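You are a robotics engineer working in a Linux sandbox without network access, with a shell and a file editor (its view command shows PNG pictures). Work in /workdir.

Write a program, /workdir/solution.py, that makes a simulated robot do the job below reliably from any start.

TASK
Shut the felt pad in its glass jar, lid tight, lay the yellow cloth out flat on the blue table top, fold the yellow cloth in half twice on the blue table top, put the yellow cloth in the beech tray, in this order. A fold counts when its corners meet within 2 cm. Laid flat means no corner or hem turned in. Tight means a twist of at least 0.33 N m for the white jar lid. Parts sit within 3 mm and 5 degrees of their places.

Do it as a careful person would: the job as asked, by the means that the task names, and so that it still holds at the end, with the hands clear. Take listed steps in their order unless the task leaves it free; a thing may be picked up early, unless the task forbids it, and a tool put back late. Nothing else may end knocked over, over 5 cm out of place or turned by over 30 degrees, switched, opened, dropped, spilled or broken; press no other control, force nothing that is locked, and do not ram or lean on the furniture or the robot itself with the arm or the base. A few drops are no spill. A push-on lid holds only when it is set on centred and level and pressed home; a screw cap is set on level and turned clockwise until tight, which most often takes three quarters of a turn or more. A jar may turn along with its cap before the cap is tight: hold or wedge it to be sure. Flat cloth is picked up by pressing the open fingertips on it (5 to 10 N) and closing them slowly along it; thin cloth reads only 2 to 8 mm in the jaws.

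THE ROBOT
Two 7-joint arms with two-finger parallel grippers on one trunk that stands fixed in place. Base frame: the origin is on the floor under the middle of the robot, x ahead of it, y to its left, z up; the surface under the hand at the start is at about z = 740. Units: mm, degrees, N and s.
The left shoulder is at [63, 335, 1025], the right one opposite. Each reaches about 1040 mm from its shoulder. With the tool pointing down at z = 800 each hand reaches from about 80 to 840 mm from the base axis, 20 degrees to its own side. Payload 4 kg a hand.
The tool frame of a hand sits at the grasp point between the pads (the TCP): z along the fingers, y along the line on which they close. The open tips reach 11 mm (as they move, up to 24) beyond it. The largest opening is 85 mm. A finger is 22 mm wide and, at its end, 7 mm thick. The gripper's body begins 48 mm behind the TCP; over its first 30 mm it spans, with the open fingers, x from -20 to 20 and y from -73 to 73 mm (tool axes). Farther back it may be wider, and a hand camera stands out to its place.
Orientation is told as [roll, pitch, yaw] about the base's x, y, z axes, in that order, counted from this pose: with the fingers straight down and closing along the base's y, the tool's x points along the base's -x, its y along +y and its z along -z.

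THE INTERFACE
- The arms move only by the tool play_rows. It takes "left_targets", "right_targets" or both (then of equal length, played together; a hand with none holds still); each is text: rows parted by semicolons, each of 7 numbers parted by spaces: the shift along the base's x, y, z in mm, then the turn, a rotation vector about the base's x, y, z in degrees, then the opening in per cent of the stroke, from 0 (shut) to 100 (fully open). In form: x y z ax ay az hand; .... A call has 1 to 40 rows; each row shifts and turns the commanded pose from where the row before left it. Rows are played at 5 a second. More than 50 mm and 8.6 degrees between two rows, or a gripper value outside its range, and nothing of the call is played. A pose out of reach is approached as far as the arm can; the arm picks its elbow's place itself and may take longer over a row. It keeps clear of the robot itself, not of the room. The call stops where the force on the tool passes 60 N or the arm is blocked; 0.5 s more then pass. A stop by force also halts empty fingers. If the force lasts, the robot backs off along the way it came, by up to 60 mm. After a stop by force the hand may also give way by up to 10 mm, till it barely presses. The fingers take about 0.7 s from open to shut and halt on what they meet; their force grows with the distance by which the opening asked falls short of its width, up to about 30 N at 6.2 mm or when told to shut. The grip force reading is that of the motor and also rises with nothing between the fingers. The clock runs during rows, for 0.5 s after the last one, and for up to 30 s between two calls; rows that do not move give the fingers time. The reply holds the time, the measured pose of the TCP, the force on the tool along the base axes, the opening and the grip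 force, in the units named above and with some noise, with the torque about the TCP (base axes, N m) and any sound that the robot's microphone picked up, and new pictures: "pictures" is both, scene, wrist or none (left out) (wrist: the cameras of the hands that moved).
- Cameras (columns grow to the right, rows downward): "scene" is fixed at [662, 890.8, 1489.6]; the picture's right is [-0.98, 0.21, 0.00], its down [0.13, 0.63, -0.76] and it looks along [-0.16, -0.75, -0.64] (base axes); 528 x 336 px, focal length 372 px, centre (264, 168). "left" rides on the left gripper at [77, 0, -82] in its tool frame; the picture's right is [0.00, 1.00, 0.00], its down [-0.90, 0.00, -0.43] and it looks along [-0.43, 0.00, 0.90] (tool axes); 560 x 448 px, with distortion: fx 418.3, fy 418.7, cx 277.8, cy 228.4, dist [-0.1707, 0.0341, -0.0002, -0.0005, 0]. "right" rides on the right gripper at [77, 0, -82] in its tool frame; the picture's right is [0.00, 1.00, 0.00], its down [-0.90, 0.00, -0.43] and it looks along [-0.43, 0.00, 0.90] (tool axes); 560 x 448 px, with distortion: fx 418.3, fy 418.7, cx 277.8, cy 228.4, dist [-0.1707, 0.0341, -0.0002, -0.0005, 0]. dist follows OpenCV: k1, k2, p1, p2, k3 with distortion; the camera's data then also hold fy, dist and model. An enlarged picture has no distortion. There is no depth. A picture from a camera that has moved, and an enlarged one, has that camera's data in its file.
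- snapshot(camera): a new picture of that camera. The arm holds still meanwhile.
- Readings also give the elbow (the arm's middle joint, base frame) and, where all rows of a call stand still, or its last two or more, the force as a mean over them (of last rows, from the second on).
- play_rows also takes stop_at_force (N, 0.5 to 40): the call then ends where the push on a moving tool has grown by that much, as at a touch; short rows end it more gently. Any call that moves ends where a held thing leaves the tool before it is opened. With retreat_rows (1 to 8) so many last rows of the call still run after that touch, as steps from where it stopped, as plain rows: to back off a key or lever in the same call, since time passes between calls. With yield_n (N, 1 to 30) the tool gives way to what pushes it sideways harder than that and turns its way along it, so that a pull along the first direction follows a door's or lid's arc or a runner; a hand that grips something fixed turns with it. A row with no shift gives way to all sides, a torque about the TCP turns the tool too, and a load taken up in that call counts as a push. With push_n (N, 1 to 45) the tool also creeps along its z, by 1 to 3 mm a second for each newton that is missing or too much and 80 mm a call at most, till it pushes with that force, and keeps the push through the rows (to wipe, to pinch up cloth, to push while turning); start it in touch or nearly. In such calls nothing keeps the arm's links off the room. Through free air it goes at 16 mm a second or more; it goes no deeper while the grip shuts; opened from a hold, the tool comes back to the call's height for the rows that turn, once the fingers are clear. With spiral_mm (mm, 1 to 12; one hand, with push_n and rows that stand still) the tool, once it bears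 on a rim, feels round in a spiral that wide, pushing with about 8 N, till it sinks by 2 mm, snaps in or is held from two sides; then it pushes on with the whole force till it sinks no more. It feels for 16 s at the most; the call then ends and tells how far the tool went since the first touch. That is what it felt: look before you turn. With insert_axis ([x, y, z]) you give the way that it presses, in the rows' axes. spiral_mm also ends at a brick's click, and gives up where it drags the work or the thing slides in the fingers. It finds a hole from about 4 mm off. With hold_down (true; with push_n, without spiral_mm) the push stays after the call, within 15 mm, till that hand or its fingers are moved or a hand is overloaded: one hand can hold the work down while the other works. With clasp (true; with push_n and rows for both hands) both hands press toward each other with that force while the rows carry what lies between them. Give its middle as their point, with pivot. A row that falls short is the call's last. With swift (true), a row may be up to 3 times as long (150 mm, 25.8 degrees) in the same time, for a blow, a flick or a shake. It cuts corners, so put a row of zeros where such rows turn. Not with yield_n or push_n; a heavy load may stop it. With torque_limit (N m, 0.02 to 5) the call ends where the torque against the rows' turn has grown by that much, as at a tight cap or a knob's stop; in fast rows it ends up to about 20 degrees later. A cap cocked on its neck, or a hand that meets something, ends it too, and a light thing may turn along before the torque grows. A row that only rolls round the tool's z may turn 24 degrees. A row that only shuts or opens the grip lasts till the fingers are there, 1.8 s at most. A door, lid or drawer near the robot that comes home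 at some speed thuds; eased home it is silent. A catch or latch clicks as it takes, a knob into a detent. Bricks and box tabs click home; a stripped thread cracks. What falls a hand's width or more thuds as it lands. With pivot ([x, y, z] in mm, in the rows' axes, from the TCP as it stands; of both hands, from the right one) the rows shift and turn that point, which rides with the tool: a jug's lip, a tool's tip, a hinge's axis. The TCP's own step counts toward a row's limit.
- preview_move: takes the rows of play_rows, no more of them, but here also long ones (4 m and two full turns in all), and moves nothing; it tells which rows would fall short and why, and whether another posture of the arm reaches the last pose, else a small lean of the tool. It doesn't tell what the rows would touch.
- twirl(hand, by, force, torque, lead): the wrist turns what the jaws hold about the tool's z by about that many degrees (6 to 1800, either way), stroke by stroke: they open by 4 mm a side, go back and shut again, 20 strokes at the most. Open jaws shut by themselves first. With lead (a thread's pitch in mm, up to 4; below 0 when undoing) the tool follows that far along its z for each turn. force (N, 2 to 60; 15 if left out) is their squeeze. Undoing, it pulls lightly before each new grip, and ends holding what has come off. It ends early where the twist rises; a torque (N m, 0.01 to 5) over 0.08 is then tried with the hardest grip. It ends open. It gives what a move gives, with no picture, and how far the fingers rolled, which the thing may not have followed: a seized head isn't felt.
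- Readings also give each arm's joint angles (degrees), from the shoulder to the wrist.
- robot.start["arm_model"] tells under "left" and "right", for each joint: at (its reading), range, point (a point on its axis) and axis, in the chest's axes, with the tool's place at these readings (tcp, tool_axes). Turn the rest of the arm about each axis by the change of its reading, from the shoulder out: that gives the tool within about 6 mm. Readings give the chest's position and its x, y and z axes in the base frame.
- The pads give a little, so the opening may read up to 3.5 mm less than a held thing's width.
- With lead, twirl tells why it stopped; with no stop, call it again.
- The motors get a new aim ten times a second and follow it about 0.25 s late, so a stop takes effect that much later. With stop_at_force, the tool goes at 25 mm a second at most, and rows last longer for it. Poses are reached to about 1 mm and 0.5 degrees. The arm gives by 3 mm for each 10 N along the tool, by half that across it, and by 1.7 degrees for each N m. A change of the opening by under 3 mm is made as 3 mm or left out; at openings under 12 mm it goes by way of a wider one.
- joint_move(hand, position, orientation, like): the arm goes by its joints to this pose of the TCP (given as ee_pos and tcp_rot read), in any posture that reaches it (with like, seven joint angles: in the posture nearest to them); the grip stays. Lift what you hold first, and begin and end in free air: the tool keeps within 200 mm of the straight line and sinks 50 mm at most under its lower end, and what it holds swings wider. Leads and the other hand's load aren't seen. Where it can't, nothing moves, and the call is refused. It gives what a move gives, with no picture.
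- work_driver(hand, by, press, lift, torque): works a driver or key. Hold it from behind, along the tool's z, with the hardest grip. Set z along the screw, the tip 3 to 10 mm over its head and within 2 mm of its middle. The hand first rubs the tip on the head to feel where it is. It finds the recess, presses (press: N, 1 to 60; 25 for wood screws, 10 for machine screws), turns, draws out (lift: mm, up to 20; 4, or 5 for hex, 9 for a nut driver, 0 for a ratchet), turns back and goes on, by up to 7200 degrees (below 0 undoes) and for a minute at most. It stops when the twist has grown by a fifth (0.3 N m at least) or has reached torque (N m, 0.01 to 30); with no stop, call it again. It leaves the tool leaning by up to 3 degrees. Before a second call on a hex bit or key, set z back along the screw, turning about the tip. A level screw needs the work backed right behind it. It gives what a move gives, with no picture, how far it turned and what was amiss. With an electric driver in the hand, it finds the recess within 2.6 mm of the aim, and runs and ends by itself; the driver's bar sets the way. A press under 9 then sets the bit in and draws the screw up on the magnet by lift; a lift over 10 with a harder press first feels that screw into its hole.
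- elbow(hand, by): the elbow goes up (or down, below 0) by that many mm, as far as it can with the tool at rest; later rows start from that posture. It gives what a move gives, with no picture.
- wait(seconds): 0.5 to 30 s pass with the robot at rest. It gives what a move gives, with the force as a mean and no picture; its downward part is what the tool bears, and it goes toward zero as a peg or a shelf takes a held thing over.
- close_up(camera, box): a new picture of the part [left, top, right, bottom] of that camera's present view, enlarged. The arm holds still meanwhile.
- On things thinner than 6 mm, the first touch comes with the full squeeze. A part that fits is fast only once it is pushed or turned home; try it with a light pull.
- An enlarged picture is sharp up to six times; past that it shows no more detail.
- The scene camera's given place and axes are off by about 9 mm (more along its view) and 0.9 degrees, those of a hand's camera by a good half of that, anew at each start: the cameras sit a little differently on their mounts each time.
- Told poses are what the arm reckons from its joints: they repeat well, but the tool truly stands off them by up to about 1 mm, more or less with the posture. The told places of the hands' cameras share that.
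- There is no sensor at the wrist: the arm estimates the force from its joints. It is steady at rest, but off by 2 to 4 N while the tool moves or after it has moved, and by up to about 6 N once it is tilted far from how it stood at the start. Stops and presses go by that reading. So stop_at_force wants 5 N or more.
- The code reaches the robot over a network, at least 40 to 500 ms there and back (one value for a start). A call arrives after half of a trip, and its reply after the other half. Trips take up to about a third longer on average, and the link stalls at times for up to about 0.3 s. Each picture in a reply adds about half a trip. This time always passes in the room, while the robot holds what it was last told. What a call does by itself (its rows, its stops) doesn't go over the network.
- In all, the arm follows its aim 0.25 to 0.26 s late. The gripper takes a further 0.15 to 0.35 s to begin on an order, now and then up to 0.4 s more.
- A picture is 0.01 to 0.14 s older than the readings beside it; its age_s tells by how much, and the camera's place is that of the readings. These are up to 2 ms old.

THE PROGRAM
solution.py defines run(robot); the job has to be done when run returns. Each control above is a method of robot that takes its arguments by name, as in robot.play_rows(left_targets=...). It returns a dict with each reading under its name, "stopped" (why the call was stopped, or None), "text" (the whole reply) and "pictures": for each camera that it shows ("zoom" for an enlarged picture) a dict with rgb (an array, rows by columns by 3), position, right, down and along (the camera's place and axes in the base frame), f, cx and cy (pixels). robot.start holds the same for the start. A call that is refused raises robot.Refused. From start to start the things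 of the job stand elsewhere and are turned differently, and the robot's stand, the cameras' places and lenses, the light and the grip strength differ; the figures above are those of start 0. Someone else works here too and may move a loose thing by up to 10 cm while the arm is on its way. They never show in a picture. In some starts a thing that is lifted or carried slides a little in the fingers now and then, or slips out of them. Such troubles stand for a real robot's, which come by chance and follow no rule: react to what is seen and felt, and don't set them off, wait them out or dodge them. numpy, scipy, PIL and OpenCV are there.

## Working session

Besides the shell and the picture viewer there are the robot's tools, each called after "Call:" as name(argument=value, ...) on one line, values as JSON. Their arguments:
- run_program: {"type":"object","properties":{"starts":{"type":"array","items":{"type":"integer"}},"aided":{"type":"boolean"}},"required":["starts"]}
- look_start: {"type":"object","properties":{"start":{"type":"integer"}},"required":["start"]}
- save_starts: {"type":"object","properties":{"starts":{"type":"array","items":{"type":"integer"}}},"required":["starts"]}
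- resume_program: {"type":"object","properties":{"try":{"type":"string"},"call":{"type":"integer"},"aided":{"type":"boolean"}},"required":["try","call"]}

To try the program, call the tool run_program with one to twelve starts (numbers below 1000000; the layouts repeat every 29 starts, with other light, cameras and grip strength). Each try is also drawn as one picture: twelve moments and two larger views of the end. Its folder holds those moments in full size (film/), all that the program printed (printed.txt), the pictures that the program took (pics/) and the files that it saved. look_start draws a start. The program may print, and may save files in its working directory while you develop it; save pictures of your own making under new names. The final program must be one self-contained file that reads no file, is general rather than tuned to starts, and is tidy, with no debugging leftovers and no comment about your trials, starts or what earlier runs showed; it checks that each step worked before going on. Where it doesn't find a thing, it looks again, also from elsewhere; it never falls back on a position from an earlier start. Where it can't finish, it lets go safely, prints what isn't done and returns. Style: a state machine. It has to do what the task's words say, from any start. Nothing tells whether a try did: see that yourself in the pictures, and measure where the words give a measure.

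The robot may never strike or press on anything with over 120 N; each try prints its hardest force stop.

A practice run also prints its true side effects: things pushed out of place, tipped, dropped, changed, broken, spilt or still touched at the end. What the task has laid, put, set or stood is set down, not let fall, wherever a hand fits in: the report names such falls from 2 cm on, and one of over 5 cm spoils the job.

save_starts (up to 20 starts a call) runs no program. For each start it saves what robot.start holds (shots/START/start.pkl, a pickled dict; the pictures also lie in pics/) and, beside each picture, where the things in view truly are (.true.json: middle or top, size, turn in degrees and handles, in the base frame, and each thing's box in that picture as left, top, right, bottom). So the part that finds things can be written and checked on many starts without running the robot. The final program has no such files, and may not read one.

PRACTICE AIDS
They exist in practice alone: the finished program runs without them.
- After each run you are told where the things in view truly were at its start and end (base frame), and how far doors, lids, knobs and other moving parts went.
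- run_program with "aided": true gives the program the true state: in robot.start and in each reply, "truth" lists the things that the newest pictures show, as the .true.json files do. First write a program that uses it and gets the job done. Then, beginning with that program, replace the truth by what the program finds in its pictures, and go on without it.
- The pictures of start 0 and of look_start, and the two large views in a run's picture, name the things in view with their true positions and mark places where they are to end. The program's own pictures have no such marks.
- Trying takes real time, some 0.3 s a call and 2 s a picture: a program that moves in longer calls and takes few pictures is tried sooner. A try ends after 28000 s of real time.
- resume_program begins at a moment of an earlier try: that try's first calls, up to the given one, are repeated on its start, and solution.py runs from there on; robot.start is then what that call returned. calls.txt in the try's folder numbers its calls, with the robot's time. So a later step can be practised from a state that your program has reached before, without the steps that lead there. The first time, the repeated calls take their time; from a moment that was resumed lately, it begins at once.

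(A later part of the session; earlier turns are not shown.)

View /workdir/out/m.png

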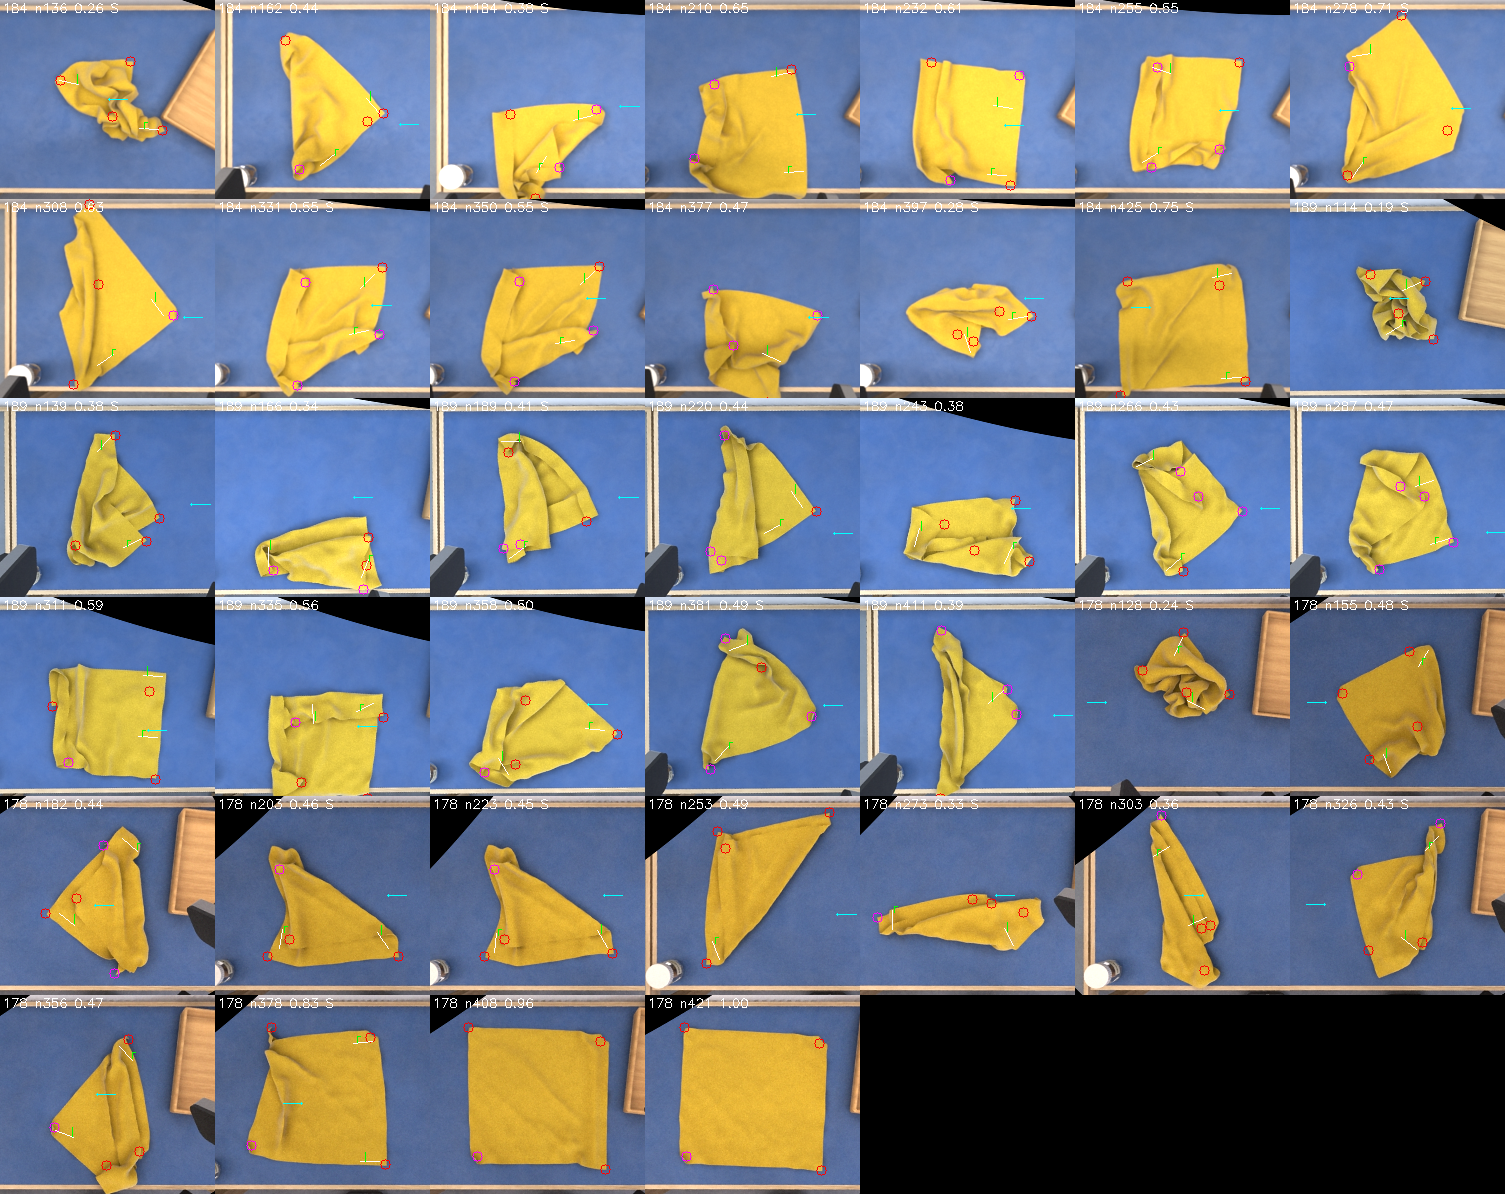

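```bash
cd /workdir; wc -l src/*.py; cat src/d_plan.py
```

```text
   427 src/a_base.py
   143 src/b_view.py
   124 src/c_shape.py
   450 src/d_plan.py
   139 src/dev.py
   208 src/e_cell.py
   105 src/exp1.py
    37 src/exp10.py
    62 src/exp11.py
    45 src/exp12.py
    19 src/exp13.py
    32 src/exp14.py
    41 src/exp15.py
    22 src/exp16.py
    14 src/exp17.py
    49 src/exp18.py
    27 src/exp19.py
    98 src/exp2.py
    35 src/exp20.py
    21 src/exp21.py
    11 src/exp22.py
    32 src/exp3.py
     6 src/exp4.py
    10 src/exp5.py
    19 src/exp6.py
    16 src/exp7.py
    24 src/exp8.py
    27 src/exp9.py
    32 src/explib.py
    55 src/explib4.py
   277 src/f_jar.py
   456 src/g_cloth.py
   169 src/h_job.py
     5 src/p.py
  3237 total


# ---------------------------------------------------------------- planning a lay

WIDE = 78.0  # the opening for two layers: only a tall ridge keeps the inner one in
LEAN = -99.0
HEM = 66.0  # the cloth between its edge and the inner finger
SCOOP = 35.0  # how much of the folded cloth the fingers scoop up
TRAIL = 145.0  # how far behind the hand the point lies that drawn cloth turns about
ROLL, CREST, TUG = 12.0, 100.0, 100.0
TAUT = 378.0  # the most that the hands go apart to pull an edge taut
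LEANS = [(a, b) for a in range(-72, 73, 12) for b in range(-60, 61, 12) if np.hypot(a, b) < 74]


@dataclass
class Pinch(Pose):
    """Open fingertips on the cloth at a corner: the way that they gather it, how far the hand follows,
    the place where they end up holding it, and that point of the tool."""
    corner: Corner = None
    closing: np.ndarray = None
    gather: float = 0.0
    point: np.ndarray = None
    tip: np.ndarray = None

    def gathered(self, pose, gap):
        """Where the hand that stands at `pose` is to be when its fingers have closed to `gap`."""
        tips = pose.p + pose.axes @ [self.tip[0], 0.0, tip_length(self.corner.opening)] + at(self.closing * self.gather, 0.0)
        return Pose(tips, pose.heading, pose.lean + self.closing * self.corner.roll).carrying([self.tip[0], 0.0, tip_length(gap)])


def pinch_offers(corner, outline, sense, fussy):
    """Ways to pinch the cloth at a corner, with the camera to one side (sense 1 or -1) of the closing line.
    The hand leans only across that line, so that both fingertips touch."""
    slides = sorted(itertools.product(range(0, 61, 6), range(0, 31, 6)), key=norm)
    half = corner.opening / 2
    gather = (half - 7.0) * (corner.outer > -half)
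    offers = []
    for angle in corner.angle + np.array([0.0, 9.0, -9.0] if corner.exact else [0.0, 15.0, -15.0, 30.0, -30.0, 45.0, -45.0, 67.0, -67.0, 90.0]):
        c, s = ray(angle)
        closing = c * corner.inward + s * corner.along
        first = corner.point + corner.along * (corner.inset + abs(s) * half) + corner.inward * (corner.outer + abs(c) * half)
        spots = (first + a * corner.along + b * corner.inward for a, b in slides)
        spot = next((p for p in spots if corner.exact or min(outline.depth(p + k * closing * half) for k in (-1, 1)) > 2.0), None)
        if spot is None:
            continue
        heading = bearing(closing) + 90.0 * sense
        for tilt in np.arange(-48.0, 49.0, 8.0):
            if corner.loose and tilt * ray(heading) @ corner.along < LEAN:
                continue
            edge = -11.0 * np.sign(tilt)
            cost = 0.5 * abs(tilt) + (6.0 if corner.exact else fussy) * abs(angle - corner.angle) + 0.5 * norm(spot - first)
            pinch = Pinch(at(spot, TOP + 1.0), heading, ray(heading) * tilt + closing * corner.roll / 2, cost, corner, closing, gather,
                          spot + closing * gather, np.array([edge, 0.0, tip_length(0.0)]))
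            offers.append(pinch.carrying([edge, 0.0, tip_length(corner.opening)]))
    return offers


def pinches(table, corners, outline, fussy):
    """All the sets of pinches, by hand, with which one or two corners can be taken."""
    offers = [{sense: pinch_offers(corner, outline, sense, fussy) for sense in (1, -1)} for corner in corners]
    found = (table.choose({side: offer[sense] for side, offer, sense in zip(sides, offers, senses)}, corners[0].opening)
             for sides in itertools.permutations(SIDES, len(corners))
             for senses in itertools.product((1, -1), repeat=len(corners)))
    return [holds for holds in found if holds]


def cost_of(poses):
    return sum(pose.cost for pose in poses.values())


def unwinds(first, second):
    """Whether a wrist would have to go the long way round between two sets of poses."""
    return any(abs(spin(side, second[side]) - spin(side, pose)) > 150.0 for side, pose in first.items())


@dataclass
class Lane:
    """Where cloth is laid: the hands start above `start` and go along `way`; its trailing edge ends at `edge`."""
    start: np.ndarray
    edge: np.ndarray
    way: np.ndarray
    over_edge: bool
    cost: float


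# The last marks of a lay: how far short of its end, the height, the room for the fingers to open, and their pitch.
# A held hem is set down backward, so that it can't tuck itself under; a crease is set down with the fingers off it.
PLAIN = ((20.0, 34.0, 0.0, 0.0), (0.0, 5.0, PINCH, 0.0))
HEM_OUT = ((33.0, 60.0, 0.0, 0.0), (41.0, 30.0, 0.0, 0.0), (68.0, 6.0, 1.0, 0.0), (13.0, 5.0, PINCH, 0.0))
CREASE_OUT = ((20.0, 34.0, 0.0, -48.0), (0.0, 5.0, 1.0, -48.0))


@dataclass
class Lay:
    """What is to be done with the cloth: it is `length` long, `head` of it in the fingers or ahead of them, and `width`
    wide, and is to lie within `area`; the hands may first pull it taut, `span` apart at the most.
    `fussy` is the cost of a pinch that is turned, `flip` that of landing upside down, `inland` that of a lane that
    doesn't cross the front edge; on such a lane the cloth's end is drawn over the top for one of the `drags`."""
    area: Patch
    length: float
    width: float
    head: float = HEM
    span: float = 0.0
    fussy: float = 1.0
    flip: float = 10.0
    inland: float = 23.0
    drags: tuple = (90.0, 50.0, 20.0)
    landing: tuple = PLAIN

    @property
    def tail(self):
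        return self.length - self.head

    @property
    def whole(self):
        return self.landing is HEM_OUT

    @property
    def folding(self):
        return self.landing is CREASE_OUT

    def lanes(self, table):
        area = self.area
        for angle in np.arange(0.0, 360.0, 22.5):
            way = turned(area.u, angle)
            over_edge = bool(way @ table.v > 0.99)
            for drag in (0.0,) if over_edge else self.drags:
                length = self.length + drag
                slack = area.half - (np.abs(ray(angle)) * length + np.abs(ray(angle + 90.0)) * self.width) / 2
                if slack.min() < 0.0:
                    continue
                for u, v in itertools.product(*(np.linspace(-s, s, 1 + 2 * int(np.ceil(s / 70))) for s in slack)):
                    edge = area.point(u, v) - way * (length / 2 - drag)
                    back = table.local(edge)[1] + table.half[1] + 22.0 if over_edge else drag or 115.0
                    awkward = 70.0 * max(0.0, -way @ table.v) + 0.1 * abs((edge + way * self.length)[1])
                    cost = 0.0 if over_edge else self.inland + 0.3 * (self.drags[0] - drag) + awkward * self.whole
                    cost += 8.0 * (np.abs([u, v]) >= slack).sum()
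                    yield Lane(edge - way * back, edge, way, over_edge, cost + 0.01 * np.hypot(u, v))


@dataclass
class Carry:
    """Cloth in one or both hands. The line between them is to be turned by `turn`, and made `spread` times as long."""
    table: Table
    holds: dict
    turn: float
    spread: float = 1.0

    @property
    def middle(self):
        return np.mean([hold.point for hold in self.holds.values()], axis=0)

    @property
    def span(self):
        return 2.0 * norm(next(iter(self.holds.values())).point - self.middle)

    def points(self, middle, short=0.0):
        """The places of the hands round a middle, with `short` degrees of the turn still to come."""
        return {side: middle + turned(hold.point - self.middle, self.turn - short) * self.spread
                for side, hold in self.holds.items()}

    def poses(self, points, z, short=0.0, opening=0.0, pitch=(0.0, 0.0)):
        """Poses that hold the cloth at these points, the fingers pointing as nearly `pitch` off straight down as may be.
        With an opening, they are to let go there: the fingertips' lowest corner is at z, and either finger has that much room."""
        offers, touching = {}, opening > 0.0
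        for side, hold in self.holds.items():
            heading = hold.heading + self.turn - short
            first = hold.lean @ ray(hold.heading)
            wanted = norm(pitch) * np.sign(pitch @ left_of(ray(heading)))
            offers[side] = []
            for a, b in LEANS:
                if hold.corner.loose and a * np.sign(first) < LEAN - 5.0:
                    continue
                cost = 0.5 * abs(a) + 0.2 * abs(a - first) + (1.5 if touching else 0.7) * abs(b - wanted)
                pose = Pose(at(points[side], z), heading, turned(np.array([a, b], float), heading), cost)
                rise = 11.0 * abs(pose.axes[2, 0]) + hold.tip[0] * pose.axes[2, 0] + 8.0 * abs(pose.axes[2, 1])
                offers[side].append(pose.carrying(hold.tip - pose.axes[2] * rise * touching))
        return self.table.choose(offers, 2.0 * opening)

    def route(self, marks):
        """Poses for each of the marks, or None if one is out of reach or a wrist would have to unwind on the way."""
        found = []
        for mark in marks:
            poses = self.poses(*mark)
            if not poses or found and unwinds(found[-1], poses):
                return None
            found.append(poses)
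        return found

    def lift(self, hub, lay):
        """Up from the top and round, till the cloth hangs free over the hub."""
        height = lay.tail + 70.0
        parts = np.linspace(0.0, 1.0, 2 + int(abs(self.turn) / 30.0 + 1.0))
        return self.route((self.points(self.middle + (hub - self.middle) * part, short),
                           TOP + 80.0 + (height - 80.0) * min(1.0, 1.6 * part), short)
                          for part, short in zip(parts, self.turn * (1.0 - parts)))

    def iron(self, hub, lane, lay):
        """From hanging free over the hub, a detour that draws the cloth's end over the front edge, to open tucks."""
        table, height = self.table, TOP + lay.tail + 70.0
        short = wrap(bearing(lane.way) - bearing(table.v))
        for aside, reach in itertools.product((0.0, -60.0, 60.0, 120.0, 180.0), (250.0, 200.0)):
            front = table.point(table.local(lay.area.centre)[0] + aside, -table.half[1] - 22.0)
            over = front + table.v * reach
            marks = [(hub, height, 0.0), ((hub + front) / 2, height, 0.5), (front, height, 1.0), (front, TOP + 200.0, 1.0),
                     (over, TOP + 90.0, 1.0), (over, TOP + 220.0, 1.0), ((over + hub) / 2, height, 1.0), (hub, height, 0.5), (hub, height, 0.0)]
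            route = self.route((self.points(xy, short * part), z, short * part) for xy, z, part in marks)
            if route:
                return route
        return []

    def run(self, lane, lay):
        """From hanging free, down along the lane to the floor. The cloth's end brushes the floor first, or its edge."""
        if lane.over_edge:
            hang = min(200.0, lay.tail - 50.0)
            marks = [(0.0, hang), (0.85 * hang, lay.landing[0][1] + 6.0)]
        elif lay.folding:
            marks = [(0.0, lay.tail + 20.0), (norm(lane.edge - lane.start) - 30.0, lay.tail - 10.0)]
        else:
            marks = [(0.0, lay.tail + 12.0), (60.0, lay.tail - 18.0)]
        marks = [(self.points(lane.start + lane.way * gone), TOP + z) for gone, z in [(0.0, lay.tail + 70.0), *marks]]
        return self.route(marks + [(self.points(lane.edge + lane.way * (lay.tail - short)), TOP + z, 0.0, room, lane.way * pitch)
                                   for short, z, room, pitch in lay.landing])


def strain(side, xy):
    """Roughly how many degrees the hand has to lean to get there."""
    return max(0.0, norm(xy - SHOULDER[side][:2]) - 660.0) / 5.0


@dataclass(eq=False)
class Plan:
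    lay: Lay
    carry: Carry
    lane: Lane
    hub: np.ndarray
    flipped: bool
    cost: float
    lift: list = None
    run: list = None

    def __lt__(self, other):
        return self.cost < other.cost

    @property
    def wide(self):
        """The carry with the hands as far apart as they may come."""
        return replace(self.carry, spread=max(1.0, self.lay.span / max(self.carry.span, 1.0)))


def drafts(table, zone, outline, corners, lay):
    """Pairings of pinches and lanes, with a first guess of their cost.
    A held hem comes out flat only if it lands the same side up as it lay, and not flipped."""
    spots, lanes = zone.grid(30.0, -110.0).reshape(-1, 2), list(lay.lanes(table))
    for holds in pinches(table, corners, outline, lay.fussy):
        points = [hold.point for hold in holds.values()]
        body = corners[0].inward if len(points) == 1 else left_of(unit(points[1] - points[0]))
        body = body * np.copysign(1.0, body @ (outline.middle - points[0]))
        hub = min(spots, key=lambda xy: max(norm(xy - SHOULDER[side][:2]) for side in holds) + 0.3 * norm(xy - zone.centre))
        for lane, flipped in itertools.product(lanes, (False, True)):
            turn = wrap(bearing(-lane.way) - bearing(body) + 180.0 * flipped)
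            cost = cost_of(holds) + lane.cost + abs(turn) / 9.0 + lay.flip * flipped
            plan = Plan(lay, Carry(table, holds, turn), lane, hub, flipped, cost)
            strains = [strain(side, xy) for middle in (lane.start, lane.edge + lane.way * lay.tail)
                       for side, xy in plan.wide.points(middle).items()]
            if max(strains) < 75.0 and (len(points) == 1 or abs(turn) < 140.0):
                yield replace(plan, cost=plan.cost + 0.5 * sum(strains))


def repriced(plans, surcharge, patience):
    """The plans, which come cheapest first, in the order that they have with a surcharge; None rules a plan out.
    The cheapest so far is given out at the latest when `patience` of them are waiting."""
    waiting = []
    for plan in plans:
        while waiting and (waiting[0].cost <= plan.cost or len(waiting) > patience):
            yield heapq.heappop(waiting)
        more = surcharge(plan)
        if more is not None:
            plan.cost += more
            heapq.heappush(waiting, plan)
    yield from sorted(waiting)


def plans_to_lay(table, zone, outline, corners, lay, after=lambda plan: 0.0):
    """Ways to take the cloth by the corners and lay it, the cheapest first. `after` tells what a plan costs later on."""
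    lifts = {}

    def work_out(plan):
        wide, key = plan.wide, (id(plan.carry.holds), round(plan.carry.turn))
        if key not in lifts:
            lift = wide.poses(wide.points(plan.hub), TOP + lay.tail + 70.0) and plan.carry.lift(plan.hub, lay)
            lifts[key] = lift, 50.0 * bool(lift and lay.whole and not plan.lane.over_edge and not wide.iron(plan.hub, plan.lane, lay))
        plan.lift, unironed = lifts[key]
        plan.run = plan.lift and wide.run(plan.lane, lay)
        if not plan.run or unwinds(plan.lift[-1], plan.run[0]):
            return None
        if lay.folding and max(pose.lean @ plan.lane.way for pose in plan.run[-1].values()) > -20.0:
            return None
        return (1.0 if lay.folding else 0.5) * cost_of(plan.run[-1]) + unironed

    plans = repriced(sorted(drafts(table, zone, outline, corners, lay)), after, 1000)
    return repriced(itertools.islice(plans, 400), work_out, 14)


def whole_lay(zone, corners, span):
    """The lay for cloth that is held by both ends of one edge, which is to leave it flat."""
    width = min(CLOTH, key=lambda side: abs(side - norm(corners[0].point - corners[1].point)))
    return Lay(zone, CLOTH.sum() - width, max(width, span), corners[0].outer + corners[0].opening + 9.0, span, flip=100.0, inland=80.0,
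               landing=HEM_OUT)


def edge_costs(table, zone):
    """The bearings that the edges of a flat cloth face, and what it costs to lay the cloth out by each edge."""
    corners, found = Patch(zone.point(0.0, -15.0), zone.u, CLOTH / 2).corners, []
    for k in range(4):
        ends = side_corners(corners, k)
        plans = plans_to_lay(table, zone, Outline.through(corners), ends, whole_lay(zone, ends, TAUT),
                             lambda plan: None if plan.flipped else 0.0)
        found.append((bearing(-ends[0].inward), next((plan.cost for plan in plans), 450.0)))
    return np.transpose(found)


def middle_line(corners, k, crease=None):
    """The two ends of the line that halves the k-th side of a rectangle and the opposite one, to be pinched astride.
    If the cloth has a crease toward some way, its layers are loose at the other end."""
    ends = [(corners[i] + corners[(i + 1) % 4]) / 2 for i in (k, (k + 2) % 4)]
    along = unit(ends[1] - ends[0])
    loose = [crease is not None and way @ crease > 0.0 for way in (along, -along)]
    opening = PINCH if crease is None else WIDE
    return [Corner(end, way, left_of(along), inset=17.0 if free else 11.0, outer=-opening / 2, exact=True, opening=opening,
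                   layered=crease is not None, loose=free) for end, way, free in zip(ends, (along, -along), loose)]


def plans_to_fold(table, zone, tray, outline, k, crease):
    """Ways to halve the k-th side of the cloth, the cheapest first, with a look ahead to the next step: the pinch for
    the second fold, or if there is a crease already, the way into the tray."""
    corners, costs = outline.corners(), {}
    lengths = sides_of(corners)
    length, width = lengths[[k, k - 2]].mean() / 2, lengths[[k - 1, k - 3]].mean()

    def next_step(plan):
        lane = plan.lane
        key = tuple(np.round(np.concatenate([lane.edge / 30.0, lane.way * 10.0])))
        if key not in costs and crease is None:
            strip = Patch(lane.edge + lane.way * length / 2, left_of(lane.way), np.array([width, length]) / 2).corners
            costs[key] = min(map(cost_of, pinches(table, middle_line(strip, 0, lane.way), Outline(strip), 3.0)), default=None)
        elif key not in costs:
            hitch = lane.edge + lane.way * (length - SCOOP + TUG)
            found = tows(table, tray, hitch, lane.way, length) if zone.margin(hitch + lane.way * (SCOOP + 25.0)) > 0.0 else ()
            costs[key] = min((tow.cost for tow in found), default=500.0) + 150.0 * lane.over_edge
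        return costs[key] if costs[key] is None else costs[key] + abs(plan.carry.turn) / 3.0

    ends = middle_line(corners, k, crease)
    lay = Lay(zone, length, width, ends[0].opening / 2, flip=0.0, drags=(180.0, 140.0, 100.0, 60.0, 30.0), landing=CREASE_OUT)
    return plans_to_lay(table, zone, outline, ends, lay, next_step)


def fingertip_offers(side, xy):
    """Ways to set shut fingertips on the cloth at a place."""
    return [Pose(at(xy, TOP + 3.0 + norm(lean) / 7.0), azimuth(side, xy) + spin_by, lean, norm(lean) + abs(spin_by) / 9.0)
            .carrying([0.0, 0.0, tip_length(0.0)]) for spin_by in (0.0, 70.0, -70.0) for lean in LEANS if norm(lean) < 56.0]


def pulls(table, zone, outline, trail):
    """Ways to pull out a pleat that runs across the trail, the best first: the fingertips of one hand go on the hem and
    those of the other on the body, where it lacks most of its length. Each is given as the poses, the hand that is
    on the hem, the hand that moves, and its stroke."""
    corners = outline.corners()
    corners = np.roll(corners, -max(range(4), key=lambda k: side_corners(corners, k)[0].inward @ trail), 0)
    sides = sides_of(corners)
    lacks = np.maximum(0.0, FLAT[int(sides[0] > FLAT.mean())] - sides[[3, 1]])
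    if sides[0] < FLAT[1] - 30.0 or not 11.0 < lacks.max() < 130.0:
        return
    wanted = 0.5 + 0.36 * (lacks[1] - lacks[0]) / (lacks.sum() + 5.0)
    for part in sorted(np.linspace(0.14, 0.86, 7), key=lambda part: abs(part - wanted)):
        line = np.linspace(*(corners[[0, 3]] + part * (corners[[1, 2]] - corners[[0, 3]])), 120)
        line = np.array([xy for xy in line if outline.depth(xy) > 13.0])
        if len(line) < 60:
            continue
        stroke = unit(line[-1] - line[0]) * (np.interp(part, [0.0, 1.0], lacks) + 28.0)
        for sense in sorted((1, -1), key=lambda sense: norm(outline.middle + sense * stroke / 2 - zone.centre)):
            spots = line[-1], line[5 if sense < 0 else len(line) // 4]
            found = [(table.choose({side: fingertip_offers(side, xy) for side, xy in zip(hands, spots)}), hands)
                     for hands in itertools.permutations(SIDES)]
            if zone.margin(spots[sense < 0] + sense * stroke) > -12.0:
                for poses, hands in sorted((item for item in found if item[0]), key=lambda item: cost_of(item[0]))[:1]:
                    yield poses, hands[0], hands[sense < 0], at(sense * stroke, 0.0)


@dataclass
class Tow:
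    """The places of a hand that draws the folded cloth along, its heights, and by how much the cloth has turned at each."""
    places: np.ndarray
    heights: np.ndarray
    turns: np.ndarray
    cost: float = 0.0


def tugs(hitch, crease, _):
    """A short pull straight on."""
    yield Tow(hitch + np.outer([0.5 * TUG, TUG - 10.0, TUG], crease), TOP + np.array([24.0, 24.0, 7.0]), np.zeros(3))


def tow_to(goal, way, hitch, crease, lead, ahead):
    """The places of a hand that draws the cloth, never pushing it, to arrive along `way`, and the cloth's heading at each.
    It goes `lead` steps straight on, and then aims at the line of arrival, so many mm `ahead`."""
    places, headings = [hitch], [bearing(crease)]
    while (goal - places[-1]) @ way > 1.0 and len(places) < 24:
        aim = goal - way * max(0.0, (goal - places[-1]) @ way - ahead)
        off = np.clip(wrap(bearing(aim - places[-1]) - headings[-1]), -85.0, 85.0) * (len(places) > lead)
        step = ray(headings[-1] + off) * min(40.0, norm(goal - places[-1]))
        places.append(places[-1] + step)
        headings.append(headings[-1] + wrap(bearing(step + ray(headings[-1]) * TRAIL) - headings[-1]))
    return np.array(places[1:]), np.array(headings[1:])


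def tows(top, tray, hitch, crease, length):
    """The ways into the tray, for cloth that is held at `hitch` and trails `length` back from its crease."""
    for way in (tray.u, tray.v, -tray.u, -tray.v):
        rim, goal = tray.centre - way * TRAY_HALF.mean(), tray.centre + way * (length / 2 - SCOOP + 5.0)
        if (rim - hitch) @ way < 20.0 or way @ top.u < 0.6:
            continue
        for lead, ahead in itertools.product(range(5), (50.0, 100.0, 200.0)):
            places, headings = tow_to(goal, way, hitch, crease, lead, ahead)
            over = int(np.argmax((places - rim) @ way > 0.0))
            skew, aside = abs(wrap(headings[over] - bearing(way))), abs((places[over] - rim) @ left_of(way))
            turns = headings - bearing(crease)
            if norm(places[-1] - goal) < 1.0 and skew < 35.0 and aside < 25.0 and top.margin(places) > 40.0:
                rising = np.interp([tray.margin(xy) for xy in places], [-120.0, -45.0], [24.0, CREST])
                heights = TOP + np.minimum(rising, np.interp(np.linalg.norm(places - goal, axis=1), [0.0, 150.0], [40.0, CREST]))
                heights[-1] = TRAY_FLOOR + 7.0
                yield Tow(places, heights, turns, 0.4 * np.abs(np.diff(turns, prepend=0.0)).sum() + skew + aside + 0.5 * len(places))


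def routes_to_tow(table, outline, crease, tows_from):
    """Pinches at the middle of the last crease, with routes along the tows and the way that the cloth then points; the
    cheapest first. The cloth never hangs free, for then its inner layer would slide out."""
    corners, found = outline.corners(), []
    k = min(range(4), key=lambda k: side_corners(corners, k)[0].inward @ crease)
    ends, length = side_corners(corners, k), sides_of(corners)[[k - 1, k - 3]].mean()
    middle = replace(ends[0], point=(ends[0].point + ends[1].point) / 2, inset=0.0, outer=SCOOP - PINCH, exact=True, layered=True, roll=ROLL)
    for holds in pinches(table, [middle], outline, 1.0):
        (side, hold), = holds.items()
        for tow in sorted(tows_from(hold.point, -hold.closing, length), key=lambda tow: tow.cost)[:4]:
            carry = Carry(table, holds, tow.turns[-1])
            marks = [({side: xy}, z, carry.turn - turn) for xy, z, turn in zip(tow.places, tow.heights, tow.turns)]
            route = carry.route([({side: hold.point}, max(TOP + 20.0, tow.heights[0] - 30.0), carry.turn), *marks[:-1], (*marks[-1], 34.0)])
            if route:
                found.append((hold.cost + tow.cost + np.mean([cost_of(poses) for poses in route]), holds, route, turned(-hold.closing, carry.turn)))
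    return [item[1:] for item in sorted(found, key=lambda item: item[0])]
```

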